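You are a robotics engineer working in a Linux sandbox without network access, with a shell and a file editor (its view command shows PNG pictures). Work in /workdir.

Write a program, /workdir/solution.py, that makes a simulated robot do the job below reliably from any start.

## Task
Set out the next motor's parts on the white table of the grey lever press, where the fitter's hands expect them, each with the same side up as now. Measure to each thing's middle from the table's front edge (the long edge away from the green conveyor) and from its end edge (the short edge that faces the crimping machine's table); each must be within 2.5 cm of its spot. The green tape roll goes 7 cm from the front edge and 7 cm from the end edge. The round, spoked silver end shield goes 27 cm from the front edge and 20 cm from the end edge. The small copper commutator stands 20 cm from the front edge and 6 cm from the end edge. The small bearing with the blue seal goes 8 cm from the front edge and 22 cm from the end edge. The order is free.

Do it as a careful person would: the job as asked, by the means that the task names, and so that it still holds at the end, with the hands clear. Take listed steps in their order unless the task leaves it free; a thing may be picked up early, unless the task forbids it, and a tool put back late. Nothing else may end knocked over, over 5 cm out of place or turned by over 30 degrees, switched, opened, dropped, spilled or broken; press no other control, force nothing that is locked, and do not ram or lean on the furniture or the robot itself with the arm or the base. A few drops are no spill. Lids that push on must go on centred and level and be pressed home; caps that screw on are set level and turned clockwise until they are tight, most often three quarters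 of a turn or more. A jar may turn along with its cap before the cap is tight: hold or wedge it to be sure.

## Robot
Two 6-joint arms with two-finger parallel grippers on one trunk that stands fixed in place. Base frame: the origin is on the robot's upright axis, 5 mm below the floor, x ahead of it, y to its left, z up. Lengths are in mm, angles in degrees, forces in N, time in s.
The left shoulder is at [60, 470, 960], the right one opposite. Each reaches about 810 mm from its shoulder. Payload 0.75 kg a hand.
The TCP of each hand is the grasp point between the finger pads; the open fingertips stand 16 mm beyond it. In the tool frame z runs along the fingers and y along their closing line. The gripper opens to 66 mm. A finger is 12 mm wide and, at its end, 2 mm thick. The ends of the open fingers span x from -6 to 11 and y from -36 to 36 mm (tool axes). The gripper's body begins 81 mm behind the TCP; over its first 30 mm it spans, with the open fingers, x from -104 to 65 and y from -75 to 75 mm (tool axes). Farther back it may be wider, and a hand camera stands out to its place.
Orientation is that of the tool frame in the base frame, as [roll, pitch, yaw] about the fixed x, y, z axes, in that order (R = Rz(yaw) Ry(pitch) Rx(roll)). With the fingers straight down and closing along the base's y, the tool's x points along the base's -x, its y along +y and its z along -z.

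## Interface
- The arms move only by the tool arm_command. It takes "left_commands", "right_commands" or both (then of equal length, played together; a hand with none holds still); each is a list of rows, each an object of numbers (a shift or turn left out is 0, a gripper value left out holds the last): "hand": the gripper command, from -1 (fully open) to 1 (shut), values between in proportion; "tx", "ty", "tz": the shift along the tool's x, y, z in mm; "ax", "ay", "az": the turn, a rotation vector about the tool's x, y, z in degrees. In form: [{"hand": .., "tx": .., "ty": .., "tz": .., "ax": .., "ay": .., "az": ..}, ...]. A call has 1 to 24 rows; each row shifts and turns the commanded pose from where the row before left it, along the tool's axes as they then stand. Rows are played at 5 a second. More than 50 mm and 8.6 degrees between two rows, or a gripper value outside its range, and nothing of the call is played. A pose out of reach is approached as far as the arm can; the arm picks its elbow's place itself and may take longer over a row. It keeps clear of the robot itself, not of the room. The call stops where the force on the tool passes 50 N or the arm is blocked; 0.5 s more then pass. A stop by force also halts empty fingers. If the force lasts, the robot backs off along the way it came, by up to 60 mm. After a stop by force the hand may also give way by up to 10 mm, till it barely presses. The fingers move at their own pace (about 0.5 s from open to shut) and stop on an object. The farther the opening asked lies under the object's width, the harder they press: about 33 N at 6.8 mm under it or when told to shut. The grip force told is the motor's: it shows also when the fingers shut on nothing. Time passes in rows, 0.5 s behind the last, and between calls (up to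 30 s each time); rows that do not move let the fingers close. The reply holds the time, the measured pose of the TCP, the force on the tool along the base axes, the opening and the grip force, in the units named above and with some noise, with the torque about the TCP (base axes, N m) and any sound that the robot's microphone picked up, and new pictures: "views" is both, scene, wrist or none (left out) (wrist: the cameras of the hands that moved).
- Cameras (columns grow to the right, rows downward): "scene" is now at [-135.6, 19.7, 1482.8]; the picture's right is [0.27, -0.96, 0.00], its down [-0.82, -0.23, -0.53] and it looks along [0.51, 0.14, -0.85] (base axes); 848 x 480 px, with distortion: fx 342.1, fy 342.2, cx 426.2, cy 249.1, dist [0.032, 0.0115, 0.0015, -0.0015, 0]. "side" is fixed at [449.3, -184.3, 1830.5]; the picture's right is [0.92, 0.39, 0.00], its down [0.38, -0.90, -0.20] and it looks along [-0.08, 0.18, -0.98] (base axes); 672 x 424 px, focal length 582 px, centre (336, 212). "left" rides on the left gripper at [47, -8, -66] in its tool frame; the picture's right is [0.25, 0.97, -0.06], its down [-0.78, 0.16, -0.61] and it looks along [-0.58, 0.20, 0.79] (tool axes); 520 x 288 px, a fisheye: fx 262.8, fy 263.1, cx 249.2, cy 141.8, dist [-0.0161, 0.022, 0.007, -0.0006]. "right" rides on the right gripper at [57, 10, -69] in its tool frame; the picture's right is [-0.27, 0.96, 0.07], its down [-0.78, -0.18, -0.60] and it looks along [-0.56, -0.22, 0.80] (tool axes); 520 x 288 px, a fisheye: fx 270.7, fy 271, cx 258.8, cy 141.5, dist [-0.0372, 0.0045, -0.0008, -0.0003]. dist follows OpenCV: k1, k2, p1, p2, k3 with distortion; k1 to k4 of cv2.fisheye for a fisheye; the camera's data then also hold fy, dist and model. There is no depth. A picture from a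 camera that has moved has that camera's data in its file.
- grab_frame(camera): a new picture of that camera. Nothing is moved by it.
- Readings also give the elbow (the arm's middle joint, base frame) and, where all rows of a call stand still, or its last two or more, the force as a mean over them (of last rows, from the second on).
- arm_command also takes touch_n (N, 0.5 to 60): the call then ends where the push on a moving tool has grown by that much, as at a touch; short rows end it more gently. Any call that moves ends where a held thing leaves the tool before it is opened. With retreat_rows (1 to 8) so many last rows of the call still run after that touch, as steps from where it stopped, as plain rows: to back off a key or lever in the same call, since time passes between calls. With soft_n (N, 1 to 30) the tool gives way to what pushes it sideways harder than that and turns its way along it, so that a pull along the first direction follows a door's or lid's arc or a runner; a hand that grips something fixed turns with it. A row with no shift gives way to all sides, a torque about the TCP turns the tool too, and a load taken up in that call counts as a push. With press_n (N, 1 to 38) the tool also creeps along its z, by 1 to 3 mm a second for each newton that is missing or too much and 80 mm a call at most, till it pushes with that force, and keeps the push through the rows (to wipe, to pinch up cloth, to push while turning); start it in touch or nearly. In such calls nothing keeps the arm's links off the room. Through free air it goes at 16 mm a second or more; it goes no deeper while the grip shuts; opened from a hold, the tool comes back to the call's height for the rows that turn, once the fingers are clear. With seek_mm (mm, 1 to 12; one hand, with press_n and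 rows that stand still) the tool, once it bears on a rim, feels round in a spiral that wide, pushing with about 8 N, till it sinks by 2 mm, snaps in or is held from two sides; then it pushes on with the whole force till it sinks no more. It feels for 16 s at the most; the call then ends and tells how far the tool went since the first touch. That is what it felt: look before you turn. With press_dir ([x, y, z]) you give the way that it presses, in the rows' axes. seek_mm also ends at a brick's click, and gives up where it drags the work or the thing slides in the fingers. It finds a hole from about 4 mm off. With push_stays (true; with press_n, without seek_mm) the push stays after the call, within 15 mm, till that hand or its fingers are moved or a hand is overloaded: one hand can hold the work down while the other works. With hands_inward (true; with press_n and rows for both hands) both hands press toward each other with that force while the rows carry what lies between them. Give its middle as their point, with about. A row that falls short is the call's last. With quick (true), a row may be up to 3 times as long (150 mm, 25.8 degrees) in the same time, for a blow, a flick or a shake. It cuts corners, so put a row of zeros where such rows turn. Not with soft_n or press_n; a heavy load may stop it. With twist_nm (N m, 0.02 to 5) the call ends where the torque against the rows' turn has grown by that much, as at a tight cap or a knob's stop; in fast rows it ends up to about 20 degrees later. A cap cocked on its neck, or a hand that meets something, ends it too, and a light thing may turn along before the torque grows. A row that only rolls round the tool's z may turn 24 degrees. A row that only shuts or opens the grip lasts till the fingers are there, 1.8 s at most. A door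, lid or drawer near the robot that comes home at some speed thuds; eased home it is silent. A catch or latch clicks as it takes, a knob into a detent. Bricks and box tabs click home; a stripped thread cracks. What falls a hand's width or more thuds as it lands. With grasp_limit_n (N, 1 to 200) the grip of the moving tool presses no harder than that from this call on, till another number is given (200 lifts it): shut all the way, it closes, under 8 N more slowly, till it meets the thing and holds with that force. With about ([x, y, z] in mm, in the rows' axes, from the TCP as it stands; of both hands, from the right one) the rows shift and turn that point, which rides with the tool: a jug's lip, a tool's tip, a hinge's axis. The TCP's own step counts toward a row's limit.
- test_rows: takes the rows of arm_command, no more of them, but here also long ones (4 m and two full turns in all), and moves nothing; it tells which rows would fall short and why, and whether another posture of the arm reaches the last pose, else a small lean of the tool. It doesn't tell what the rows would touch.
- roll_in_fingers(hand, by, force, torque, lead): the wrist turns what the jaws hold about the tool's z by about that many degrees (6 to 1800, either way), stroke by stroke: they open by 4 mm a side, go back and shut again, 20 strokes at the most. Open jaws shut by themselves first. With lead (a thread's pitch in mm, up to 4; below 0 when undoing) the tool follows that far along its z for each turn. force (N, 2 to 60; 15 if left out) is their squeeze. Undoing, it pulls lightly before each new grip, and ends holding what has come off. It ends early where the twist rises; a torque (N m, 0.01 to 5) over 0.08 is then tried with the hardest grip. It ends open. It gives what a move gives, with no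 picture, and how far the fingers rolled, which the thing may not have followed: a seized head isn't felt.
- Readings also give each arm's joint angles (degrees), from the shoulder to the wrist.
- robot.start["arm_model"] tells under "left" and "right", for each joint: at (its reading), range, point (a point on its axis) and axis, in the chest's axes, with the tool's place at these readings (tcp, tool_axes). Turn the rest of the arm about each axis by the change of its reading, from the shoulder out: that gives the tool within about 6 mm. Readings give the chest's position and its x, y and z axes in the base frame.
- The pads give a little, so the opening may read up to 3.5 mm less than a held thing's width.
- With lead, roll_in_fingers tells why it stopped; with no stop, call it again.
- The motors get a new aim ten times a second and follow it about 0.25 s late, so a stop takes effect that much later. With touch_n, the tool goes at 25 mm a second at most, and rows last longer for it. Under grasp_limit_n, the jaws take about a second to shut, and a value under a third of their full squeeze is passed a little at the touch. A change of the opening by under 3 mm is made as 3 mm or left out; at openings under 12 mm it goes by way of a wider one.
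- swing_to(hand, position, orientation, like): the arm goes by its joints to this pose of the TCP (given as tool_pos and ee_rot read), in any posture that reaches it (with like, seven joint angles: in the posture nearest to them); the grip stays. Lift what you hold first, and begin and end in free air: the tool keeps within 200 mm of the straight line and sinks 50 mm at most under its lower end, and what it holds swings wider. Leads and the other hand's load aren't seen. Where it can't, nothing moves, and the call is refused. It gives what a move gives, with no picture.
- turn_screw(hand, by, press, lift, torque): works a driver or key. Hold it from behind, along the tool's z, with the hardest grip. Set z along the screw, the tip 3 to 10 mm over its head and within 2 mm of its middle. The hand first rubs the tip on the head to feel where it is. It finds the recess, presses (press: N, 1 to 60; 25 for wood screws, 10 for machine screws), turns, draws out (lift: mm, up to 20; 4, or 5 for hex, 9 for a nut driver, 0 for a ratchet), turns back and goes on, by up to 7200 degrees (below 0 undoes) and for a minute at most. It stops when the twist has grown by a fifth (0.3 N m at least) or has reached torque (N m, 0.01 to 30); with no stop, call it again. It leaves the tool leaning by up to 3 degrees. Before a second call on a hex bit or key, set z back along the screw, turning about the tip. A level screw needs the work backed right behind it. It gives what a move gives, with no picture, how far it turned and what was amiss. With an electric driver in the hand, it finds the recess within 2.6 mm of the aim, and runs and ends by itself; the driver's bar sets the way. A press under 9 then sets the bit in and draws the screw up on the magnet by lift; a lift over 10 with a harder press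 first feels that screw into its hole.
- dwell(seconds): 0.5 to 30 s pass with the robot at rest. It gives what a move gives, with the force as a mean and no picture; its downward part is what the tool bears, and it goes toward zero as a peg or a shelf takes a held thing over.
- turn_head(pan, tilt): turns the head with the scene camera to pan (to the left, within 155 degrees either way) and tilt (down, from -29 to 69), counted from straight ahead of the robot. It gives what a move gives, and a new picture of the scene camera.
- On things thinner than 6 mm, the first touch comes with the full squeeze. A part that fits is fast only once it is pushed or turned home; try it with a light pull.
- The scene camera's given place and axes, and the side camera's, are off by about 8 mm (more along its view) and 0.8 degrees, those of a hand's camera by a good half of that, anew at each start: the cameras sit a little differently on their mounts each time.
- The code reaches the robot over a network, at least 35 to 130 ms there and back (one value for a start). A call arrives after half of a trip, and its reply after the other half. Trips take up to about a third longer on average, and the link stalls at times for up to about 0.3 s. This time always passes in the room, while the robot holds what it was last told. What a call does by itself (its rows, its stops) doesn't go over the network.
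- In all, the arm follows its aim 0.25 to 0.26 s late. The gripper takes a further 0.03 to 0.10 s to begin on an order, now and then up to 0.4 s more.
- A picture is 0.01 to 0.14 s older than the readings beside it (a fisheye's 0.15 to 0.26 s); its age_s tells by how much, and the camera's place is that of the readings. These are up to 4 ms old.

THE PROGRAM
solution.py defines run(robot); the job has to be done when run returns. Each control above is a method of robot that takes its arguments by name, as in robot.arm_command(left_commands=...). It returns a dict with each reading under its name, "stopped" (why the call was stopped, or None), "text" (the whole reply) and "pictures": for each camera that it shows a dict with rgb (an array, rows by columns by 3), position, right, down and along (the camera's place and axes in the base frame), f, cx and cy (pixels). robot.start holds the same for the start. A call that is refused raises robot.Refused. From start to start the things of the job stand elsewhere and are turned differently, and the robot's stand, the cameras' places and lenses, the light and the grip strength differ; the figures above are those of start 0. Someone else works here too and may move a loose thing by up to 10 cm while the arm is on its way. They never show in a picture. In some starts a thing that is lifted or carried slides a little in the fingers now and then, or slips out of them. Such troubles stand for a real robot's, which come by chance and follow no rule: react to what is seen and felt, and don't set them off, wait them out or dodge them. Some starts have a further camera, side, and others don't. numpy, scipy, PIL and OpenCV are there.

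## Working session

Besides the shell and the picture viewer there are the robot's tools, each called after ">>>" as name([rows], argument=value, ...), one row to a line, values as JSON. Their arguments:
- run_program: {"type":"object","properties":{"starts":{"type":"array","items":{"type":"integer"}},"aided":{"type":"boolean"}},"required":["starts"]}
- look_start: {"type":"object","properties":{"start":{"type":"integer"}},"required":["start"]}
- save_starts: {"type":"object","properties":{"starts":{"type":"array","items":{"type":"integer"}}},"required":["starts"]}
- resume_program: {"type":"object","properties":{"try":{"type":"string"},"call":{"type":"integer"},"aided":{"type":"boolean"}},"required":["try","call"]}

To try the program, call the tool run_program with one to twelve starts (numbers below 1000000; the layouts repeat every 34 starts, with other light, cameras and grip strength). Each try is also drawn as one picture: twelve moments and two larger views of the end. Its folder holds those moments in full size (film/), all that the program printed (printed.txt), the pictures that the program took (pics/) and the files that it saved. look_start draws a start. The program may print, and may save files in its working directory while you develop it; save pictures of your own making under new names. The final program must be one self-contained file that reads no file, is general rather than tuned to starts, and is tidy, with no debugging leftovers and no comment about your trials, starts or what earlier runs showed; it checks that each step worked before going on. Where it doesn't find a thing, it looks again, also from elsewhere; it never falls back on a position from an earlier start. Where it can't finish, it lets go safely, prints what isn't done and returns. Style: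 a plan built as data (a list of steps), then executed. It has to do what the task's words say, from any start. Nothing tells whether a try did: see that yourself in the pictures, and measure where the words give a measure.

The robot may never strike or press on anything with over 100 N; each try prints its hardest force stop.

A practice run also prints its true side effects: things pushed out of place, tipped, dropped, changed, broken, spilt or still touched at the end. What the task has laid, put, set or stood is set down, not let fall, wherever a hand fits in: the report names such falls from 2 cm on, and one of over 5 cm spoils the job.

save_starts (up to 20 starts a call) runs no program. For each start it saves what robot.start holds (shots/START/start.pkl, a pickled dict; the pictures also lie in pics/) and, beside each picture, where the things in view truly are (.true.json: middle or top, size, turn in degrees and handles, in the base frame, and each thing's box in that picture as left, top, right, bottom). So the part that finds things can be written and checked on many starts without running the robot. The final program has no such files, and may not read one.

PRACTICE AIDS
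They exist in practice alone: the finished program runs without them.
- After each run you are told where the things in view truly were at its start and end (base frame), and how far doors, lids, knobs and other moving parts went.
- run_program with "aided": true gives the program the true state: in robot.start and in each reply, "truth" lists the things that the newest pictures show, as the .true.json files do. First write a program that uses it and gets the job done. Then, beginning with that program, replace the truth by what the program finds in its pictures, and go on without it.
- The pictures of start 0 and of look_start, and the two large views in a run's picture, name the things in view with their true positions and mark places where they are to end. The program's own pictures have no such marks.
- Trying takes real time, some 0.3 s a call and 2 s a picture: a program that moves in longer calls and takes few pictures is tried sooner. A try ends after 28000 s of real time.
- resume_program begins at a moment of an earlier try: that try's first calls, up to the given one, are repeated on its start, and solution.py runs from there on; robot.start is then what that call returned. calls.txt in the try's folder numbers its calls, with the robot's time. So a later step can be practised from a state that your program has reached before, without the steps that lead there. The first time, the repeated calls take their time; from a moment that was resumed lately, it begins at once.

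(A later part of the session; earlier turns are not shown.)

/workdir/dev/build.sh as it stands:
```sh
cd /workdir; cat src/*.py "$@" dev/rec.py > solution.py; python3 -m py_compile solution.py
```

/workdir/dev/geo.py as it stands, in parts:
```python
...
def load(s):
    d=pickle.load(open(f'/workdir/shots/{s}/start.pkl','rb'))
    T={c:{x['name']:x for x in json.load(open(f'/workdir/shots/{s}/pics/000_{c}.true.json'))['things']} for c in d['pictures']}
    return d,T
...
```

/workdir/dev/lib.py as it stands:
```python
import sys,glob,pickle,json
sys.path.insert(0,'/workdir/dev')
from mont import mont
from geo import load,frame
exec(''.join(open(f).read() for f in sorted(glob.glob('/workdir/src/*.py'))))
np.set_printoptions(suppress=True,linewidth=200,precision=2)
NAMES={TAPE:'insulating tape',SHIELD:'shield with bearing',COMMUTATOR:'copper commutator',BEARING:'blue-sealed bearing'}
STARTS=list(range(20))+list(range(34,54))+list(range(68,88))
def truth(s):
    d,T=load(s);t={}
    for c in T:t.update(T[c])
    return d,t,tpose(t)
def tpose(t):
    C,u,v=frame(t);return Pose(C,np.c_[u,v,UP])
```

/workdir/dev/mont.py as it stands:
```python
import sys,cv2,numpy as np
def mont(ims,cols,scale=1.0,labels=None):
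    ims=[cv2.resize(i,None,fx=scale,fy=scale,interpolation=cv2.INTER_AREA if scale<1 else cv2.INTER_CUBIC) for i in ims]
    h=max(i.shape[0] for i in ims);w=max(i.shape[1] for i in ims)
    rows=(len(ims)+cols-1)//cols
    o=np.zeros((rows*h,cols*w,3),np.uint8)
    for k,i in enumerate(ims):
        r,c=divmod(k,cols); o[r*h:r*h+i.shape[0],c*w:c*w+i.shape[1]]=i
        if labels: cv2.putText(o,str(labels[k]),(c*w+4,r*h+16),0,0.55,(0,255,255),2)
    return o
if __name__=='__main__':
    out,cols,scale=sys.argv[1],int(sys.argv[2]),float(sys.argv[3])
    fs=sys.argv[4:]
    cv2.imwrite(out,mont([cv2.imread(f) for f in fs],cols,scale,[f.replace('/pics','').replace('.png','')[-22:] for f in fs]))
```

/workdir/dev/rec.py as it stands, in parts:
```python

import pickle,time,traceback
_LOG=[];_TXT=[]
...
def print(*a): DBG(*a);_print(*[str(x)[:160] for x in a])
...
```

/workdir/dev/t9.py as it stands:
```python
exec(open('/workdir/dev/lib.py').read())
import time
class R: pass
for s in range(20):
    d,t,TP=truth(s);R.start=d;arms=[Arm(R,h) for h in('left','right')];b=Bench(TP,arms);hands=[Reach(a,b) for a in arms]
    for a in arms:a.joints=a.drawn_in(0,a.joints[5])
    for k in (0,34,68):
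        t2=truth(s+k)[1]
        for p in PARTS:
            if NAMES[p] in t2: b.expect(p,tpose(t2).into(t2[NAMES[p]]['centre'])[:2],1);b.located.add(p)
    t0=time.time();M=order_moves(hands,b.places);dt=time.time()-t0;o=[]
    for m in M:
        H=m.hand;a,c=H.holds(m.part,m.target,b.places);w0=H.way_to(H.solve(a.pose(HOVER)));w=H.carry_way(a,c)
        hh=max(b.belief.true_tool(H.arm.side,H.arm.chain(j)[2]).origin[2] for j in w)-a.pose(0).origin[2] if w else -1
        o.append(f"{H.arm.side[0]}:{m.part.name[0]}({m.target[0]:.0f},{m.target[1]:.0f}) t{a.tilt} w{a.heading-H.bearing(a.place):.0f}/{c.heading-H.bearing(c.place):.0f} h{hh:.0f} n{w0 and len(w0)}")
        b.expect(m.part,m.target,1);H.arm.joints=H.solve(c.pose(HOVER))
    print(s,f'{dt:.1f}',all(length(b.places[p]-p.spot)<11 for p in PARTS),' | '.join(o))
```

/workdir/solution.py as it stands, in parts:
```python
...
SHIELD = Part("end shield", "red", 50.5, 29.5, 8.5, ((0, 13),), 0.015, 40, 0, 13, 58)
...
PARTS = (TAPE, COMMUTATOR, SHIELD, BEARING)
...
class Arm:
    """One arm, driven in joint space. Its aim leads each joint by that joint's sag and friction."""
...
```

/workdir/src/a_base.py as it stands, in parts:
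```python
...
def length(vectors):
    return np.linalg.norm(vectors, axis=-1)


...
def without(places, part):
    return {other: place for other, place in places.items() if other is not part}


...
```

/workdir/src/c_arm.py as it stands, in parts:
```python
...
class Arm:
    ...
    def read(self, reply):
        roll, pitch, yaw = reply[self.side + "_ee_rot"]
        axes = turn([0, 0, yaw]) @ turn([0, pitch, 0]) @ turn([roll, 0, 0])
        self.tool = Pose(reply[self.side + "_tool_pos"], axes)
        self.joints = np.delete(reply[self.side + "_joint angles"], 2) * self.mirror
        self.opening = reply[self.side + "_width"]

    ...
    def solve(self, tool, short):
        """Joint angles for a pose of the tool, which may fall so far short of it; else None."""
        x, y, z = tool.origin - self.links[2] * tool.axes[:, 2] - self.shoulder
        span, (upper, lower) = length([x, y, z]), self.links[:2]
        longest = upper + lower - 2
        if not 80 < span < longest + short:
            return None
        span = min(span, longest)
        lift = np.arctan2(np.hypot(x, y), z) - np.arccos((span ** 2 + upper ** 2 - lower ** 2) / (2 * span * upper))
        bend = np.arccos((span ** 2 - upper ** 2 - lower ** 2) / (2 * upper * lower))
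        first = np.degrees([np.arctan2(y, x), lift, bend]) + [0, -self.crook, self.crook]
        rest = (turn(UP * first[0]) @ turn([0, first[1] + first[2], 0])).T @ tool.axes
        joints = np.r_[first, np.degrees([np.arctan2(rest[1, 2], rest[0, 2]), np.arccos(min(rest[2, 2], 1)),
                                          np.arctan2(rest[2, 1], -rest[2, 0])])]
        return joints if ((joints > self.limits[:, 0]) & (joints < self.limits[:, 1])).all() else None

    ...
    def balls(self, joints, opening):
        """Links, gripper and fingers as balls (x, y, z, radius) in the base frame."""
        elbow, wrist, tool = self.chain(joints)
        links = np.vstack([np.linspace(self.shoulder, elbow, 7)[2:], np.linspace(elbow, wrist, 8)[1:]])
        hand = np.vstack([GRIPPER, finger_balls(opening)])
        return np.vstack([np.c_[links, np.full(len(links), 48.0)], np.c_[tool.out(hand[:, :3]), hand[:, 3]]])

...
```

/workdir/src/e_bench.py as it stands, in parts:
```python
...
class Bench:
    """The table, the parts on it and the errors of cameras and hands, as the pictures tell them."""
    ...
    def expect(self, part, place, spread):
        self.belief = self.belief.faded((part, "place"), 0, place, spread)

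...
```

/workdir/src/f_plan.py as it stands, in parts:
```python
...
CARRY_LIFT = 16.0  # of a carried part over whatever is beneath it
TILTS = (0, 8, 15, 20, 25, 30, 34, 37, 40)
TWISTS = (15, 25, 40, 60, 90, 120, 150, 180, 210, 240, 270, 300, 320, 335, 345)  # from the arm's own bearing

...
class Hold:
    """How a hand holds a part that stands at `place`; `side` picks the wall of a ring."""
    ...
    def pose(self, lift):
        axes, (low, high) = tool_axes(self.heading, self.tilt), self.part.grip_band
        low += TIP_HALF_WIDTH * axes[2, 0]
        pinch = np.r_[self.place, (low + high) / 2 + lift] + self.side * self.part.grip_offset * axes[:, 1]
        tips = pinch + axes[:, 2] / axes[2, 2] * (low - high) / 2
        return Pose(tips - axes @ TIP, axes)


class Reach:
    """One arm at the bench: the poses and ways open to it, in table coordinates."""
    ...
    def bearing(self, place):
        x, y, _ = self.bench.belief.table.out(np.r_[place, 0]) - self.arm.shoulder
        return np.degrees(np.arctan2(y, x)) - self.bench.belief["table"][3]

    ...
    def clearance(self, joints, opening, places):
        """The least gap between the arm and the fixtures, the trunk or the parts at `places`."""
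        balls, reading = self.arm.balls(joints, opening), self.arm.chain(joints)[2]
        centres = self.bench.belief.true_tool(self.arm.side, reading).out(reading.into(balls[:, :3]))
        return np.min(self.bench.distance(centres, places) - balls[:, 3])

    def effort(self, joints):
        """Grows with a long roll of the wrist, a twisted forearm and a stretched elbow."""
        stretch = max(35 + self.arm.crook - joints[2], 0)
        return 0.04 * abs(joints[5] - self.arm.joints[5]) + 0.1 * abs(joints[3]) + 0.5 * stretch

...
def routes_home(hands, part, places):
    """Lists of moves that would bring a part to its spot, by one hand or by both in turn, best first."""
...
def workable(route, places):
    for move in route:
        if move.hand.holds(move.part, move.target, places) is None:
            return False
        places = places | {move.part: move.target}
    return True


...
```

```bash
cd /workdir; cat > dev/t11.py <<'EOF'
exec(open('/workdir/dev/lib.py').read())
class R: pass
s=0
d,t,TP=truth(s);R.start=d;arms=[Arm(R,h) for h in('left','right')];b=Bench(TP,arms);hands=[Reach(a,b) for a in arms]
for p in PARTS: b.expect(p,p.spot,1);b.located.add(p)
b.expect(SHIELD,(294,154),1)
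for r in routes_home(hands,SHIELD,b.places):
    print([(m.hand.arm.side,m.target) for m in r],workable(r[:1],b.places),workable(r,b.places))
for H,pl in((hands[1],(294,154)),(hands[1],(170,170)),(hands[0],(170,170)),(hands[0],(200,270))):
  for tilt in(25,34):
    for tw in(15,345):
        pl=np.array(pl,float);h=Hold(SHIELD,pl,H.bearing(pl)+tw,tilt,0);q=H.solve(h.pose(0),0);q2=H.solve(h.pose(HOVER))
        print(H.arm.side,pl,tilt,tw,q,q2,q is not None and H.clearance(q,62,without(b.places,SHIELD)))
EOF
python3 dev/t11.py
```

```text
[('right', array([170., 170.])), ('left', array([200., 270.]))] True False
[('right', array([150., 150.])), ('left', array([200., 270.]))] True False
[('right', array([150., 170.])), ('left', array([200., 270.]))] True False
[('right', array([190., 170.])), ('left', array([200., 270.]))] True False
[('right', array([170., 190.])), ('left', array([200., 270.]))] False False
[('right', array([170., 170.])), ('left', array([190.04, 269.13]))] True False
[('right', array([150., 150.])), ('left', array([190.04, 269.13]))] True False
[('right', array([150., 170.])), ('left', array([190.04, 269.13]))] True False
[('right', array([190., 170.])), ('left', array([190.04, 269.13]))] True False
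[('right', array([170., 190.])), ('left', array([190.04, 269.13]))] False False
right [294. 154.] 25 15 [ 33.09  55.79  51.06   9.56  49.56 157.91] [ 33.09  50.44  42.94   8.16  62.87 160.4 ] -8.200515733938232
right [294. 154.] 25 345 [  37.89   55.79   51.06   -9.56   49.56 -157.91] [  37.89   50.44   42.94   -8.16   62.87 -160.4 ] -8.200515733938119
right [294. 154.] 34 15 [ 32.18  50.71  64.5   18.54  33.54 149.04] [ 32.18  43.22  59.64  14.28  45.41 154.53] -0.053606498778208334
right [294. 154.] 34 345 [  38.8    50.71   64.5   -18.54   33.54 -149.04] [  38.8    43.22   59.64  -14.28   45.41 -154.53] -0.053606498778208334
right [170. 170.] 25 15 [ 44.    55.97  50.7    9.53  49.74 157.95] [ 44.    50.67  42.5    8.15  63.08 160.44] -8.497634449059206
right [170. 170.] 25 345 [  48.8    55.97   50.7    -9.53   49.74 -157.95] [  48.8    50.67   42.5    -8.15   63.08 -160.44] -8.497634449059206
right [170. 170.] 34 15 [ 43.09  50.85  64.23  18.47  33.67 149.13] [ 43.09  43.38  59.34  14.25  45.54 154.58] -0.2681795428275109
right [170. 170.] 34 345 [  49.71   50.85   64.23  -18.47   33.67 -149.13] [  49.71   43.38   59.34  -14.25   45.54 -154.58] -0.26817954282773826
left [170. 170.] 25 15 [-48.07  53.57  55.48   9.91  47.4  157.37] [-48.07  47.67  48.2    8.37  60.41 159.96] -4.576469462739055
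left [170. 170.] 25 345 [ -43.2    53.57   55.48   -9.91   47.4  -157.37] [ -43.2    47.67   48.2    -8.37   60.41 -159.96] -4.576469462739055
left [170. 170.] 34 15 [-48.99  49.01  67.93  19.45  31.93 147.93] [-48.99  41.25  63.3   14.75  43.79 153.86] 2.619953044799786
left [170. 170.] 34 345 [ -42.27   49.01   67.93  -19.45   31.93 -147.93] [ -42.27   41.25   63.3   -14.75   43.79 -153.86] 2.619953044799786
left [200. 270.] 25 15 [-39.34  63.67  35.41   8.6   57.22 159.55] [-39.34  62.01  20.54   7.53  73.58 162.09] -21.431462570879148
left [200. 270.] 25 345 [ -34.72   63.67   35.41   -8.6    57.22 -159.55] [ -34.72   62.01   20.54   -7.53   73.58 -162.09] -21.43146257087892
left [200. 270.] 34 15 [-40.2   56.05  53.87  16.25  38.56 151.94] [-40.2   49.46  47.98  13.04  50.65 156.42] -8.607680283102354
left [200. 270.] 34 345 [ -33.85   56.05   53.87  -16.25   38.56 -151.94] [ -33.85   49.46   47.98  -13.04   50.65 -156.42] -8.607680283102468
```

```bash
cd /workdir; python3 - <<'EOF'
s=open('src/f_plan.py').read()
s=s.replace('''        centres = self.bench''','''        balls = balls[length(balls[:, :3] - self.arm.shoulder) > 180]
        centres = self.bench''')
s=s.replace("TILTS = (0, 8, 15, 20, 25, 30, 34, 37, 40)","TILTS = (0, 8, 15, 20, 25, 30, 34, 38, 42)")
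s=s.replace("TWISTS = (15, 25, 40, 60, 90, 120, 150, 180, 210, 240, 270, 300, 320, 335, 345)","TWISTS = (8, 15, 25, 40, 60, 90, 120, 150, 180, 210, 240, 270, 300, 320, 335, 345, 352)")
s=s.replace("stretch = max(35 + self","stretch = max(28 + self")
open('src/f_plan.py','w').write(s)
EOF
python3 dev/t9.py
```

```text
0 1.0 True l:t(70,70) t0 w90/120 h16 n1 | l:c(60,200) t20 w8/8 h26 n1 | r:e(190,110) t20 w8/40 h16 n1 | l:e(200,270) t25 w8/8 h16 n1 | r:b(220,80) t30 w25/25 h16 n1
1 1.0 True l:t(70,70) t20 w15/25 h26 n1 | l:c(60,200) t15 w15/25 h16 n1 | l:e(200,270) t38 w8/8 h16 n1 | l:b(150,150) t15 w15/15 h16 n1 | r:b(220,80) t15 w15/25 h16 n1
2 1.2 True l:t(70,70) t0 w180/210 h16 n1 | l:c(60,200) t15 w15/25 h16 n1 | l:e(200,270) t30 w8/8 h16 n1 | l:b(170,130) t15 w25/15 h16 n1 | r:b(220,80) t15 w40/40 h16 n1
3 1.0 True l:t(70,70) t25 w335/345 h26 n1 | r:c(60,200) t15 w40/25 h16 n1 | r:e(200,270) t25 w8/8 h16 n1 | r:b(220,80) t8 w150/150 h16 n1
4 1.0 True l:t(70,70) t0 w270/270 h16 n1 | r:c(60,200) t20 w8/8 h16 n1 | r:e(200,270) t34 w8/8 h16 n1 | r:b(220,80) t8 w15/15 h16 n1
5 1.2 True r:t(70,70) t0 w210/180 h16 n1 | r:c(60,200) t15 w210/240 h16 n1 | r:e(200,270) t0 w240/240 h16 n1 | r:b(220,80) t8 w240/210 h16 n1
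6 1.0 True l:t(70,70) t0 w210/240 h16 n1 | l:c(60,200) t15 w352/300 h16 n1 | r:e(190,70) t25 w8/40 h16 n1 | l:e(200,270) t20 w352/352 h26 n1 | l:b(220,80) t25 w40/345 h-1 n1
7 0.9 True l:t(70,70) t0 w240/240 h26 n1 | l:c(60,200) t15 w352/300 h16 n1 | r:e(190,90) t20 w8/15 h16 n1 | l:e(200,270) t25 w352/345 h16 n1 | r:b(220,80) t30 w335/352 h16 n1
8 1.1 True l:t(70,70) t0 w210/240 h16 n1 | l:c(60,200) t15 w150/180 h16 n1 | l:e(200,270) t0 w180/180 h16 n1 | l:b(220,80) t8 w120/180 h16 n1
9 0.9 True l:t(70,70) t0 w210/240 h16 n1 | l:c(60,200) t25 w25/150 h26 n1 | l:e(200,270) t34 w345/320 h16 n1 | l:b(220,80) t20 w335/345 h16 n1
10 1.0 True l:t(70,70) t0 w210/240 h16 n1 | l:c(60,200) t25 w352/352 h16 n1 | r:e(190,130) t20 w8/8 h16 n1 | l:e(200,270) t34 w352/352 h26 n1 | r:b(220,80) t42 w8/40 h16 n1
11 0.9 True l:t(70,70) t20 w335/345 h16 n1 | l:c(60,200) t30 w352/352 h16 n1 | r:e(190,70) t20 w8/40 h16 n1 | l:e(200,270) t30 w352/352 h26 n1 | r:b(220,80) t25 w8/15 h16 n1
12 1.0 True l:t(70,70) t0 w40/90 h16 n1 | l:c(60,200) t15 w180/180 h16 n1 | l:e(200,270) t0 w180/150 h16 n1 | l:b(220,80) t8 w120/150 h16 n1
13 0.9 True l:t(70,70) t15 w25/90 h37 n5 | l:c(60,200) t20 w60/60 h16 n1 | r:e(200,270) t30 w8/8 h16 n1 | r:b(220,80) t8 w15/15 h16 n1
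14 1.1 True r:t(70,70) t0 w210/180 h26 n1 | r:c(60,200) t15 w240/270 h16 n1 | r:e(200,270) t0 w270/270 h16 n1 | r:b(220,80) t8 w270/270 h16 n1
15 1.0 True l:t(70,70) t0 w270/270 h26 n5 | l:c(60,200) t20 w352/300 h16 n1 | r:e(190,110) t15 w15/15 h16 n1 | l:e(200,270) t25 w352/345 h16 n1 | r:b(220,80) t20 w8/8 h16 n1
16 1.0 True l:t(70,70) t0 w270/270 h16 n5 | r:c(60,200) t15 w60/40 h16 n1 | r:e(200,270) t30 w8/8 h16 n1 | r:b(220,80) t8 w25/8 h16 n1
17 1.1 True l:t(70,70) t0 w180/180 h16 n1 | l:c(60,200) t15 w90/150 h16 n1 | l:e(200,270) t0 w180/150 h16 n1 | l:b(220,80) t8 w120/150 h16 n1
18 1.0 True l:t(70,70) t15 w320/300 h16 n1 | l:c(60,200) t15 w352/320 h16 n1 | l:e(200,270) t30 w352/335 h16 n1 | l:b(220,80) t8 w320/335 h16 n1
19 1.0 True l:t(70,70) t0 w270/270 h16 n5 | r:c(60,200) t20 w25/15 h16 n1 | r:e(200,270) t34 w8/8 h16 n1 | r:b(220,80) t15 w8/8 h16 n1
```

```bash
cd /workdir; sh dev/build.sh
```

```text
(no output)
```

>>> run_program(starts=[0,5])

```text
start 0: the program ran to its end; ended at 126 s after 71 calls; force stops 0; side effects: none; picture: runs/007_start0/film.png
truly, at the start (base frame, mm): insulating tape middle [576.0, 142.0, 795.0], turned 104.0 degrees; lever press table top [541.0, 22.0, 785.0], turned -42.0 degrees; shield with bearing middle [595.0, -89.0, 795.0], turned -37.0 degrees; copper commutator middle [458.0, -55.0, 796.0], turned -132.0 degrees; blue-sealed bearing middle [489.0, 60.0, 790.0], turned 135.0 degrees; press-fit bearing middle [595.0, -89.0, 810.0], slid to 0.0 (shut 0.0, open 9.0); lever press ram middle [754.0, -145.0, 1050.0], slid to -0.0 (shut 0.0, open 60.0)
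truly, at the end (base frame, mm): insulating tape middle [371.0, -5.0, 795.0], turned 74.0 degrees; lever press table top [541.0, 22.0, 785.0], turned -42.0 degrees; shield with bearing middle [595.0, -89.0, 795.0], turned -37.0 degrees; copper commutator middle [459.0, 98.0, 796.0], turned -132.0 degrees; blue-sealed bearing middle [489.0, 60.0, 790.0], turned 135.0 degrees; press-fit bearing middle [595.0, -89.0, 810.0], slid to 0.0 (shut 0.0, open 9.0); lever press ram middle [754.0, -145.0, 1050.0], slid to -0.0 (shut 0.0, open 60.0)
truly, parts that move: press-fit bearing slides from 0 (shut) to 9 (open) mm: 0 at the start, 0 to 0 on the way, 0 at the end; lever press ram slides from 0 (shut) to 60 (open) mm: -0 at the start, -0 to -0 on the way, -0 at the end; lever press lever turns from 0 (shut) to 100 (open) degrees: -0 at the start, -0 to -0 on the way, -0 at the end
Planning anew: a pose is out of reach
Planning anew: a pose is out of reach
Planning anew: a pose is out of reach
Planning anew: a pose is out of reach
Planning anew: a pose is out of reach
Planning anew: a pose is out of reach
Planning anew: a pose is out of reach
Planning anew: a pose is out of reach
Planning anew: a pose is out of reach
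Planning anew: a pose is out of reach
Not done: the end shield is 150 mm from its spot.
Not done: the blue-sealed bearing is 153 mm from its spot.

start 5: the program ran to its end; ended at 147 s after 90 calls; force stops 0; side effects: none; picture: runs/007_start5/film.png
truly, at the start (base frame, mm): insulating tape middle [529.0, -227.0, 784.0], turned 87.0 degrees; lever press table top [393.0, -341.0, 775.0], turned -90.0 degrees; shield with bearing middle [399.0, -383.0, 785.0], turned -179.0 degrees; copper commutator middle [298.0, -429.0, 785.0], turned 140.0 degrees; blue-sealed bearing middle [401.0, -274.0, 780.0], turned -61.0 degrees; lever press ram middle [415.0, -611.0, 1040.0], slid to -0.0 (shut 0.0, open 60.0); press-fit bearing middle [399.0, -383.0, 799.0], slid to 0.0 (shut 0.0, open 9.0)
truly, at the end (base frame, mm): insulating tape middle [267.0, -231.0, 784.0], turned 74.0 degrees; lever press table top [393.0, -341.0, 775.0], turned -90.0 degrees; shield with bearing middle [467.0, -361.0, 785.0], turned -174.0 degrees; copper commutator middle [399.0, -220.0, 785.0], turned -164.0 degrees; blue-sealed bearing middle [278.0, -382.0, 780.0], turned -98.0 degrees; lever press ram middle [415.0, -611.0, 1040.0], slid to -0.0 (shut 0.0, open 60.0); press-fit bearing middle [467.0, -361.0, 799.0], slid to 0.0 (shut 0.0, open 9.0); lever press lever middle [503.0, -674.0, 1243.0], turned to -0.0 degrees (shut 0.0, open 100.0)
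truly, parts that move: lever press ram slides from 0 (shut) to 60 (open) mm: -0 at the start, -0 to -0 on the way, -0 at the end; press-fit bearing slides from 0 (shut) to 9 (open) mm: 0 at the start, 0 to 0 on the way, 0 at the end; lever press lever turns from 0 (shut) to 100 (open) degrees: -0 at the start, -0 to -0 on the way, -0 at the end
```

```bash
cd /workdir; head -42 runs/007_start0/dbg.txt; echo; cat runs/007_start5/dbg.txt
```

```text
[6]    see scene t[129.1 320.4]x1.005 c[176.   96.4]x1.001 e[300.5 162.4]x1.000 b[120.5 202.1]x1.000 T [260.7  -6.5 778.3 -41.5]
[6] PLAN [('l', 't', [70.0, 70.0]), ('l', 'c', [60.0, 200.0]), ('r', 'e', [190.0, 110.0]), ('l', 'e', [200.0, 270.0]), ('r', 'b', [220.0, 80.0])] 1.0
[8]    see left e[299.1 163.9]x1.001 b[120.3 203.5]x1.001 T [261.9  -7.2 782.2 -41.3] err [-0.7 -0.1 -0.2 -0.9  1.4  1.4] m [ 2.   4.1 -6.7]
[10]    see left t[126.1 312.6]x1.006 c[171.6  86.1]x1.067 b[116.6 192.7]x1.003 T [274.7   3.8 777.8 -41.6] err [ 0.  -0.3  0.5  1.5  2.2  2.6] m [ 2.2  4.2 -6.9]
[12]    see left t[123.5 311. ]x1.031 c[169.2  86.7]x1.047 b[114.7 191.5]x1.001 T [276.1  -0.5 782.5 -41.9] err [ 1.   2.5 -1.3  0.1  4.1  0.2] m [ 2.2  4.3 -6.9]
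[15]    see left t[123.8 311.2]x1.031 T [275.2  -0.5 782.  -41.9] err [ 1.3  1.  -0.   0.2  3.2  0.7] m [ 2.2  4.3 -6.7]
[18] take left tape roll [123.8 311.2] tilt 0 tw 120 120 miss [-1.4 -1.1  0.6]
[19]   width 13.3
[21]   width 13.3
[23]    depth 3 -2.1 [-1.2  0.1 -2.3]
[29]    see left t[70.5 64.2]x1.040 e[293.3 154.7]x0.998 T [275.5   1.5 781.7 -42.4] err [ 0.5 -0.   1.5 -3.4  2.4  1.9] m [ 2.2  4.3 -6.7]
[29]   put off by [ 0.5 -5.8]
[31]    see left t[70.1 63.7]x1.034 c[168.2  85.7]x1.086 T [276.6   2.9 782.1 -42.4] err [-1.1 -1.2  1.2  1.2  2.3  1.8] m [ 2.3  4.4 -6.8]
[34]    see left t[69.7 63.6]x1.032 c[167.8  85.5]x1.096 T [277.4   3.  782.5 -42.4] err [-2.1 -1.3  0.7  0.9  2.8  2.4] m [ 2.3  4.4 -6.8]
[37] take left commutator [167.8  85.5] tilt 20 tw 15 8 miss [0.3 1.2 0.2]
[38]   width 28.8
[40]   width 28.8
[42]    depth 3 -1.2 [ 2.1  0.4 -2. ]
[48]    see left t[69.9 63.6]x1.032 c[ 66.8 198.1]x1.098 b[113.8 190.3]x1.000 T [277.1   3.2 782.7 -42.4] err [-0.7 -1.1 -0.8  1.5  2.6  3.4] m [ 2.3  4.4 -6.8]
[48]   put off by [ 6.8 -1.9]
[51]    see right c[ 67.5 197.7]x1.084 b[113.7 189.9]x1.002 T [277.2   3.5 781.1 -42.3] err [ 0.4 -0.1  3.1  0.6  0.2  2.8] m [ 0.2 -2.1 -1.1]
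[53]    see right t[70.4 63.4]x1.030 c[ 67.7 197.8]x1.081 e[292.9 152.3]x0.997 b[114.  190.3]x1.001 T [276.1   2.4 784.  -42.2] err [ 1.8  1.6 -3.7  1.1 -1.   3.5] m [ 0.1 -2.2 -0.9]
[55]    see right c[ 75.4 197.3]x1.072 e[292.7 152.1]x0.997 b[113.8 190.2]x1.000 T [276.2   2.3 784.2 -42.2] err [ 1.6  1.8 -1.9  1.6 -1.2  3.1] m [ 0.1 -2.2 -0.9]
[58]    see right e[292.6 151.9]x0.999 b[113.8 190.1]x1.000 T [276.4   2.3 784.3 -42.2] err [ 1.2  1.5 -1.8  1.5 -1.2  2.9] m [ 0.1 -2.2 -0.9]
[60] Planning anew: a pose is out of reach
[64]    see scene t[71.1 63.3]x1.028 c[ 71.4 197.8]x1.066 e[292.9 152.1]x1.000 b[114.  190.3]x1.001 T [276.3   3.  784.3 -42.3]
[64] PLAN [('r', 'e', [190.0, 110.0]), ('l', 'e', [200.0, 270.0]), ('r', 'b', [220.0, 80.0])] 0.5
[66]    see right c[ 73.  197.5]x1.056 e[292.9 151.9]x0.999 b[113.9 190.2]x1.001 T [276.3   3.1 784.6 -42.3] err [ 1.7  1.9 -0.9  1.5 -1.2  3.3] m [ 0.1 -2.2 -0.9]
[69]    see right e[292.8 151.9]x1.000 b[113.9 190.2]x1.001 T [276.4   3.2 784.7 -42.3] err [ 1.3  1.7 -1.1  1.5 -1.1  3. ] m [ 0.1 -2.2 -0.9]
[71] Planning anew: a pose is out of reach
[71] Planning anew: a pose is out of reach
[71] Planning anew: a pose is out of reach
[71] Planning anew: a pose is out of reach
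[71] Planning anew: a pose is out of reach
[71] Planning anew: a pose is out of reach
[71] Planning anew: a pose is out of reach
[71] Planning anew: a pose is out of reach
[71] Planning anew: a pose is out of reach
[71] tape roll [ 1.1 -6.8]
[71] commutator [13.  -2.5]
[71] Not done: the end shield is 150 mm from its spot.
[71] Not done: the blue-sealed bearing is 153 mm from its spot.

[6]    see scene t[ 67.5 336.3]x0.972 c[268.8 104.1]x0.997 e[223.1 205. ]x1.000 b[113.4 208.3]x1.000 T [ 197.  -162.8  775.1  -89.4]
[6] PLAN [('r', 't', [70.0, 70.0]), ('r', 'c', [60.0, 200.0]), ('r', 'e', [200.0, 270.0]), ('r', 'b', [220.0, 80.0])] 1.1
[8]    see right e[221.9 206.8]x1.001 T [ 193.3 -160.5  773.   -89.6] err [ 0.  -0.5  0.4  1.1 -2.1 -2.1] m [ 0.  -0.2 -7.4]
[10]    see right c[269.1 101.4]x0.982 b[113.8 207. ]x1.001 T [ 196.  -159.3  771.7  -89.8] err [ 1.3 -0.5  0.3  1.9  0.  -4.3] m [ 0.  -0.2 -7.7]
[12]    see right t[ 66.9 335.7]x0.950 T [ 195.8 -158.5  770.9  -89.8] err [ 0.9 -0.9  0.5  1.6 -0.2 -4.4] m [ 0.  -0.2 -7.7]
[15]    see right t[ 66.7 335.4]x0.952 T [ 195.4 -158.6  771.1  -89.8] err [ 1.3 -0.8  0.4  1.4 -0.2 -4.4] m [ 0.  -0.2 -7.8]
[18] take right tape roll [ 66.7 335.4] tilt 0 tw 210 180 miss [0.1 0.  0.4]
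[19]   width 13.2
[21]   width 13.2
[23]    depth 3 0.8 [0.5 1.  0.4]
[29]    see right t[69.4 71.6]x0.945 e[223.1 203.4]x1.002 T [ 195.6 -157.9  772.3  -90. ] err [ 0.9 -0.7 -0.4  0.9 -0.  -5.5] m [ 0.  -0.2 -7.8]
[29]   put off by [-0.6  1.6]
[31]    see right c[268.1 101. ]x1.028 e[222.4 202.7]x1.002 b[113.2 206.1]x1.001 T [ 196.  -158.9  772.8  -89.9] err [ 0.6 -0.5 -0.4  0.8  0.9 -5.3] m [ 0.  -0.2 -7.8]
[34]    see right c[267.7 100.6]x1.047 T [ 196.3 -159.3  773.1  -89.9] err [ 0.4  0.1 -0.5  0.5  0.9 -5.6] m [ 0.  -0.2 -7.8]
[37] take right commutator [267.7 100.6] tilt 15 tw 210 240 miss [0.  0.5 0.4]
[38]   width 28.3
[40]   width 28.3
[42]    depth 3 -0.3 [-0.8  0.5 -0.4]
[48]    see right t[68.8 70.7]x0.941 c[ 59.8 203.8]x1.050 b[112.7 205.6]x1.001 T [ 195.5 -159.7  773.   -89.9] err [ 1.4 -0.7  0.6  1.   0.9 -5.1] m [ 0.  -0.1 -7.8]
[48]   put off by [-0.2  3.8]
[50]    see right c[ 64.9 203.7]x1.033 e[221.7 201.8]x1.001 b[112.4 205.5]x1.001 T [ 196.  -160.2  773.8  -89.7] err [-0.4 -0.2  0.   0.4  1.  -5.5] m [ 0.  -0.1 -7.8]
[53]    see right e[221.6 201.7]x1.001 b[112.3 205.4]x1.002 T [ 196.1 -160.3  773.9  -89.7] err [-0.3  0.2 -0.   0.4  0.9 -5.7] m [ 0.  -0.1 -7.8]
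[56] take right end shield [221.6 201.7] tilt 0 tw 240 240 miss [-0.4 -0.7  0. ]
[57]   width 42.0
[59]   width 42.0
[61]    depth 3 0.7 [ 0.1 -0.3 -1. ]
[62]    depth 6 -1.0 [ 0.1 -0.2 -1.1]
[68]    see right e[200.2 270.5]x1.002 T [ 196.1 -160.3  774.   -89.7] err [ 0.2 -0.  -0.   0.4  0.9 -5.2] m [ 0.  -0.1 -7.8]
[68]   put off by [0.2 0.5]
[70]    see right c[ 60.9 203.7]x1.030 b[112.3 205.4]x1.002 T [ 195.7 -160.4  774.   -89.7] err [ 1.5 -1.3  0.3  0.6  0.6 -5.5] m [ 0.  -0.1 -7.8]
[73]    see right c[ 60.2 203.8]x1.027 b[112.3 205.4]x1.002 T [ 195.7 -160.5  774.   -89.7] err [ 1.7 -0.4  0.4  0.7  0.4 -5.4] m [ 0.  -0.1 -7.7]
[76] take right blue-sealed bearing [112.3 205.4] tilt 8 tw 240 210 miss [ 1.  -1.6  1.3]
[77]   width 31.1
[79]   width 31.1
[81]    depth 3 1.0 [ 0.4  1.2 -0.1]
[82]    depth 6 -0.1 [ 0.5  1.3 -0.2]
[88]    see right c[ 60.2 203.7]x1.026 b[219.6  80.5]x1.002 T [ 195.9 -160.4  774.1  -89.7] err [ 0.9 -0.8  0.4  0.9  0.6 -5.5] m [ 0.  -0.1 -7.7]
[88]   put off by [-0.4  0.5]
[90]    see scene t[68.9 71.1]x0.937 c[ 59.9 203.5]x1.023 e[200.3 271. ]x1.001 b[220.1  80.8]x1.002 T [ 195.8 -160.5  774.2  -89.6]
[90] PLAN [] 0.0
[90] tape roll [-1.1  1.1]
[90] commutator [-0.1  3.5]
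[90] end shield [0.3 1. ]
[90] blue-sealed bearing [0.1 0.8]
[90] cpu 9
```

View /workdir/runs/007_start5/film.png

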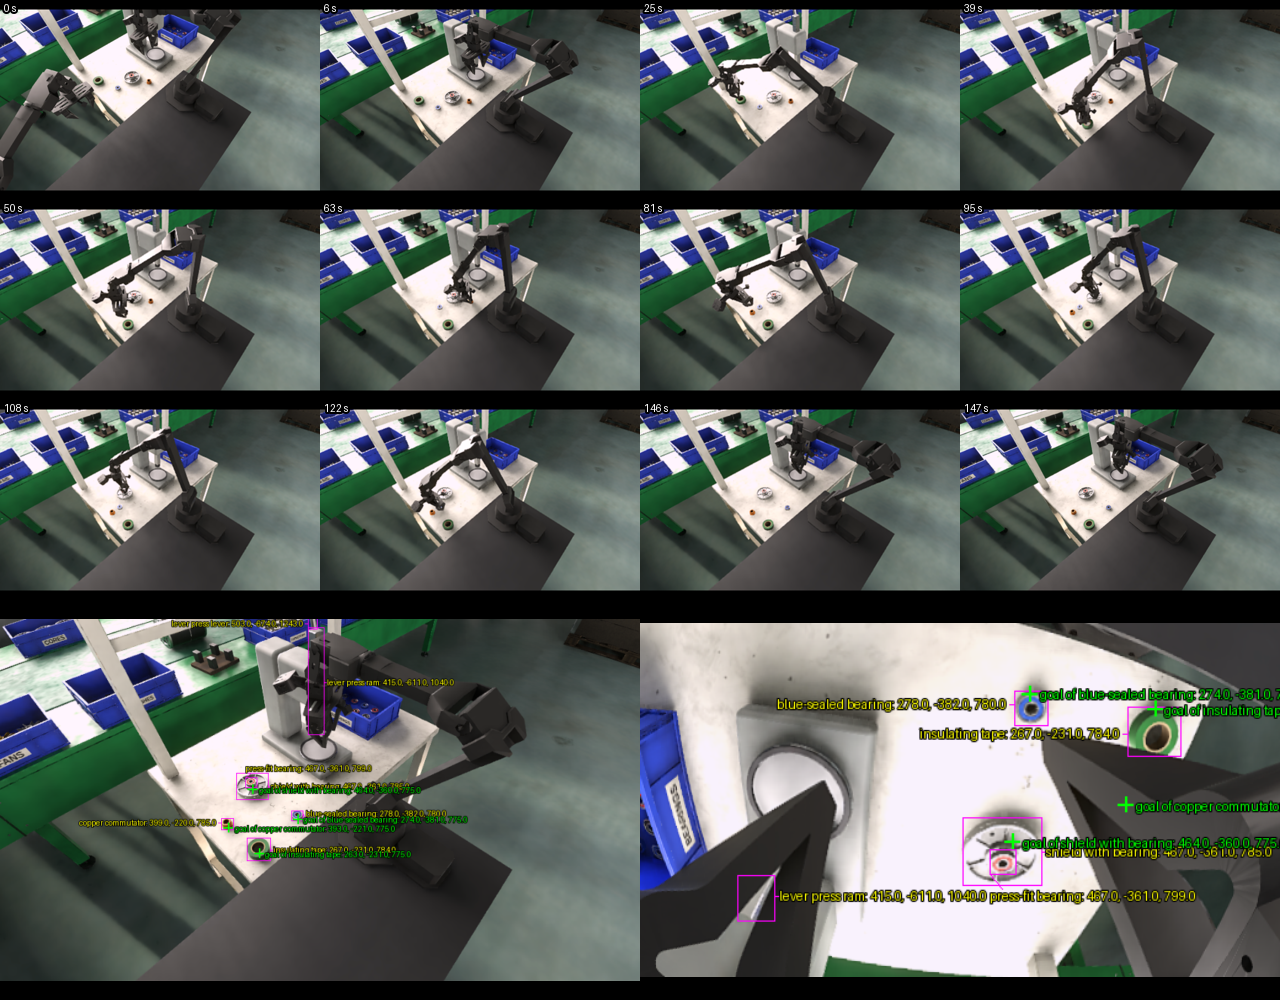

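```bash
cd /workdir; python3 - <<'EOF'
import pickle
L=pickle.load(open('runs/007_start0/log.pkl','rb'))
for i in range(54,62):
    n,k,o=L[i]
    if 'right_tool_pos' in o: print(i,n,o['right_joint angles'],o['right_tool_pos'],o['right_wrist_force'],o['stopped'])
L=pickle.load(open('runs/007_start5/log.pkl','rb'))
for i in list(range(54,68))+list(range(75,86)):
    n,k,o=L[i]
    if 'right_tool_pos' in o: print(i,n,o['right_tool_pos'],o['right_wrist_force'],o['right_width'],o['right_grasp_force'])
EOF
python3 dev/mont.py dev/m1.png 3 1.0 runs/007_start0/pics/0{15,34}_left.png runs/007_start0/pics/0{55,58}_right.png runs/007_start5/pics/0{50,53}_right.png
```

```text
54 arm_command [35.2, 56.0, 0.0, 30.7, 1.9, 72.3, 167.8] [589.9, -88.2, 909.1] [-28.7, -20.0, -4.9] None
56 arm_command [35.7, 63.3, 0.0, 17.7, 0.8, 82.9, 169.0] [583.1, -90.4, 896.8] [-16.1, -11.9, -0.3] None
57 arm_command [35.6, 65.3, 0.0, 23.7, 0.7, 74.6, 168.7] [590.2, -87.4, 845.3] [28.6, 20.4, -2.7] None
59 arm_command [35.6, 65.2, 0.0, 23.8, 0.8, 74.5, 168.7] [590.0, -87.4, 845.3] [8.6, 7.6, -4.3] None
60 arm_command [35.3, 65.1, 0.0, 26.2, 1.4, 72.3, 168.4] [590.3, -88.6, 833.6] [15.4, 11.7, 1.7] None
61 arm_command [35.4, 63.6, 0.0, 15.9, 1.3, 83.2, 168.6] [586.9, -90.4, 903.7] [14.5, 10.5, -3.4] None
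54 arm_command [398.6, -377.1, 833.5] [2.5, 0.5, 7.4] 61.9 0.1
55 arm_command [399.7, -377.9, 824.8] [3.7, 1.3, 7.0] 61.9 0.1
56 arm_command [399.3, -378.0, 801.0] [2.8, 1.4, 6.7] 61.9 0.1
57 arm_command [399.2, -378.5, 799.9] [-1.8, -0.8, 7.9] 42.0 26.5
58 arm_command [398.1, -378.9, 814.2] [-3.3, 0.1, -15.2] 42.0 25.5
59 arm_command [468.1, -357.8, 817.7] [-16.1, -4.1, -0.1] 42.0 25.7
60 arm_command [467.8, -356.6, 801.7] [4.9, 0.3, 4.1] 42.0 25.9
61 arm_command [467.7, -356.8, 800.0] [-9.3, -3.5, 6.3] 42.0 25.5
62 arm_command [467.8, -356.8, 799.9] [-14.3, -4.5, 10.4] 41.7 25.9
63 arm_command [467.8, -356.8, 800.0] [-10.5, -2.9, 3.8] 41.7 25.6
64 arm_command [468.4, -357.2, 800.0] [-0.8, -0.6, 3.6] 61.9 0.1
65 arm_command [468.4, -357.3, 829.8] [-2.5, -1.7, -10.3] 61.9 0.0
66 arm_command [467.5, -356.7, 897.9] [-2.3, -2.0, -9.8] 61.9 0.2
67 arm_command [467.3, -356.9, 898.0] [-0.6, -1.0, -10.6] 65.8 0.2
75 arm_command [398.4, -267.6, 802.3] [0.1, -0.3, 4.8] 53.8 0.0
76 arm_command [398.6, -267.9, 791.0] [-2.4, -2.0, 10.2] 53.2 0.1
77 arm_command [401.4, -267.8, 790.5] [-1.0, -1.4, 9.3] 31.1 25.6
78 arm_command [399.8, -266.8, 803.8] [-2.6, -2.9, -10.0] 31.1 26.0
79 arm_command [277.3, -376.5, 805.5] [8.2, 6.0, -8.1] 31.1 25.5
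80 arm_command [279.2, -376.4, 792.0] [3.6, 4.2, 8.3] 31.1 25.4
81 arm_command [279.2, -376.6, 790.9] [4.2, 1.0, 19.4] 31.1 25.8
82 arm_command [279.3, -376.7, 790.8] [-1.6, -0.9, 31.7] 31.1 26.0
83 arm_command [279.2, -376.7, 790.9] [-0.2, -0.6, 11.0] 31.1 25.6
84 arm_command [281.5, -377.6, 791.2] [8.0, -1.8, 6.7] 52.4 0.1
85 arm_command [282.2, -378.2, 820.8] [-1.5, -0.6, -13.4] 53.8 0.0[ WARN:0@0.006] global loadsave.cpp:275 findDecoder imread_('runs/007_start0/pics/015_left.png'): can't open/read file: check file path/integrity
[ WARN:0@0.006] global loadsave.cpp:275 findDecoder imread_('runs/007_start0/pics/034_left.png'): can't open/read file: check file path/integrity
[ WARN:0@0.006] global loadsave.cpp:275 findDecoder imread_('runs/007_start0/pics/055_right.png'): can't open/read file: check file path/integrity
[ WARN:0@0.006] global loadsave.cpp:275 findDecoder imread_('runs/007_start0/pics/058_right.png'): can't open/read file: check file path/integrity
[ WARN:0@0.006] global loadsave.cpp:275 findDecoder imread_('runs/007_start5/pics/050_right.png'): can't open/read file: check file path/integrity
[ WARN:0@0.006] global loadsave.cpp:275 findDecoder imread_('runs/007_start5/pics/053_right.png'): can't open/read file: check file path/integrity
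Traceback (most recent call last):
  File "/workdir/dev/mont.py", line 14, in <module>
    cv2.imwrite(out,mont([cv2.imread(f) for f in fs],cols,scale,[f.replace('/pics','').replace('.png','')[-22:] for f in fs]))
                    ~~~~^^^^^^^^^^^^^^^^^^^^^^^^^^^^^^^^^^^^^^^^^^^^^^^^^^^^^^^^^^^^^^^^^^^^^^^^^^^^^^^^^^^^^^^^^^^^^^^^^^^^^
  File "/workdir/dev/mont.py", line 3, in mont
    ims=[cv2.resize(i,None,fx=scale,fy=scale,interpolation=cv2.INTER_AREA if scale<1 else cv2.INTER_CUBIC) for i in ims]
         ~~~~~~~~~~^^^^^^^^^^^^^^^^^^^^^^^^^^^^^^^^^^^^^^^^^^^^^^^^^^^^^^^^^^^^^^^^^^^^^^^^^^^^^^^^^^^^^^^
cv2.error: OpenCV(4.12.0) /io/opencv/modules/imgproc/src/resize.cpp:4208: error: (-215:Assertion failed) !ssize.empty() in function 'resize'
```

View /workdir/dev/m1.png

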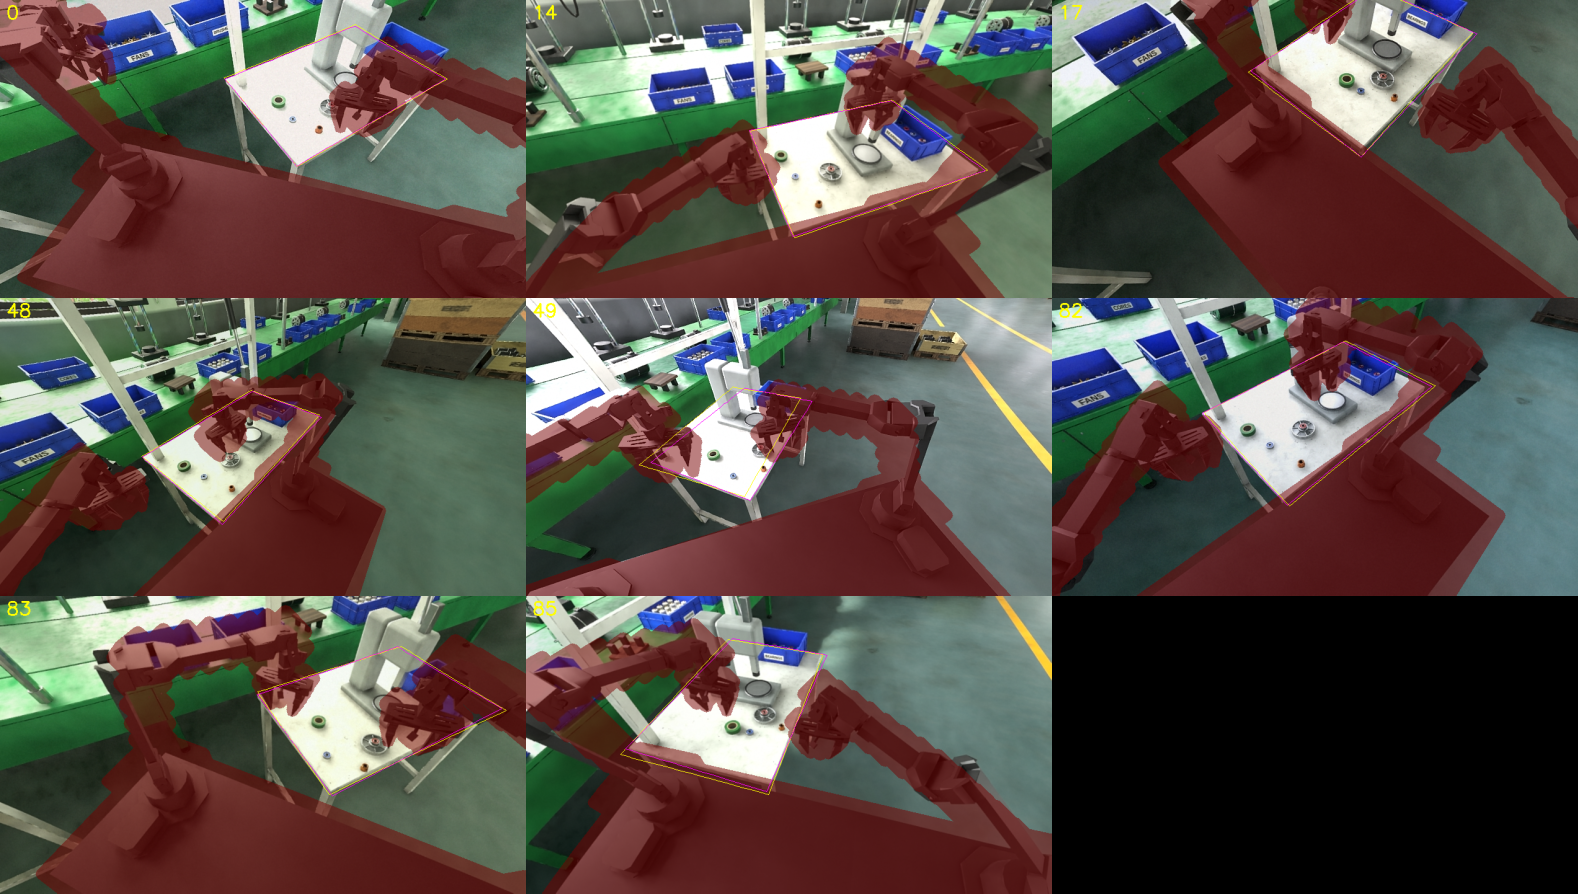

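```bash
cd /workdir; cat > dev/pic.py <<'EOF'
# usage: pic.py scale cols run:idx,idx ...
import sys,pickle,cv2,glob
sys.path.insert(0,'/workdir/dev')
from mont import mont
ims=[];lab=[]
for a in sys.argv[3:]:
    r,ix=a.split(':');L=pickle.load(open(glob.glob(f'/workdir/runs/{r}/log.pkl')[0],'rb'))
    for i in ix.split(','):
        for c,p in L[int(i)][2]['pictures'].items(): ims.append(p['rgb'][...,::-1].copy());lab.append(f'{r}:{i}{c[0]}')
cv2.imwrite('/workdir/dev/m1.png',mont(ims,int(sys.argv[2]),float(sys.argv[1]),lab))
EOF
cat > dev/replay.py <<'EOF'
import sys,pickle,traceback
def replay(run_dir,src=None,patch=None,upto=10**9):
    L=pickle.load(open(f'/workdir/runs/{run_dir}/log.pkl','rb'))
    code=open(src or f'/workdir/runs/{run_dir}/solution.py').read().split('import pickle,time,traceback')[0]
    if patch: code=patch(code)
    G={'DBG':lambda *a:None,'__name__':'__main__'};exec(compile(code,'sol','exec'),G)
    class End(BaseException): pass
    class R:
        start=L[0][2];i=0
        class Refused(Exception): pass
        def __getattr__(s,n):
            def f(**k):
                R.i+=1
                if R.i>=min(len(L),upto) or L[R.i][0]!=n: raise End()
                return L[R.i][2]
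            return f
    G['R']=R;J=G['Job'];init=J.__init__
    def ini(self,r): init(self,r);G['JOB']=self
    J.__init__=ini
    try:G['run'](R())
    except End: pass
    return G
EOF
python3 - <<'EOF' 2>&1 | head -20
import sys;sys.path.insert(0,'/workdir/dev')
from replay import *
def p(c): return c.replace("        return joints if ((joints > self.limits","        if R.i in(60,71) and not ((joints > self.limits[:, 0]) & (joints < self.limits[:, 1])).all(): print(R.i,joints.round(1))\n        return joints if ((joints > self.limits")
replay('007_start0',patch=p)
EOF
python3 dev/pic.py 1 3 007_start0:15,34,55,58 007_start5:50,53
```

```text
60 [ 35.6  66.1  28.1   0.9  69.5 168.7]
Planning anew: a pose is out of reach
71 [ 35.6  66.1  27.4   0.9  70.3 168.6]
Planning anew: a pose is out of reach
71 [ 35.5  67.2  21.    0.9  76.5 168.8]
Planning anew: a pose is out of reach
71 [ 35.5  67.2  21.    0.9  76.5 168.8]
Planning anew: a pose is out of reach
71 [ 35.5  67.2  21.    0.9  76.5 168.8]
Planning anew: a pose is out of reach
71 [ 35.5  67.2  21.    0.9  76.5 168.8]
Planning anew: a pose is out of reach
71 [ 35.5  67.2  21.    0.9  76.5 168.8]
Planning anew: a pose is out of reach
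71 [ 35.5  67.2  21.    0.9  76.5 168.8]
Planning anew: a pose is out of reach
71 [ 35.5  67.2  21.    0.9  76.5 168.8]
Planning anew: a pose is out of reach
71 [ 35.5  67.2  21.    0.9  76.5 168.8]
Planning anew: a pose is out of reach
```

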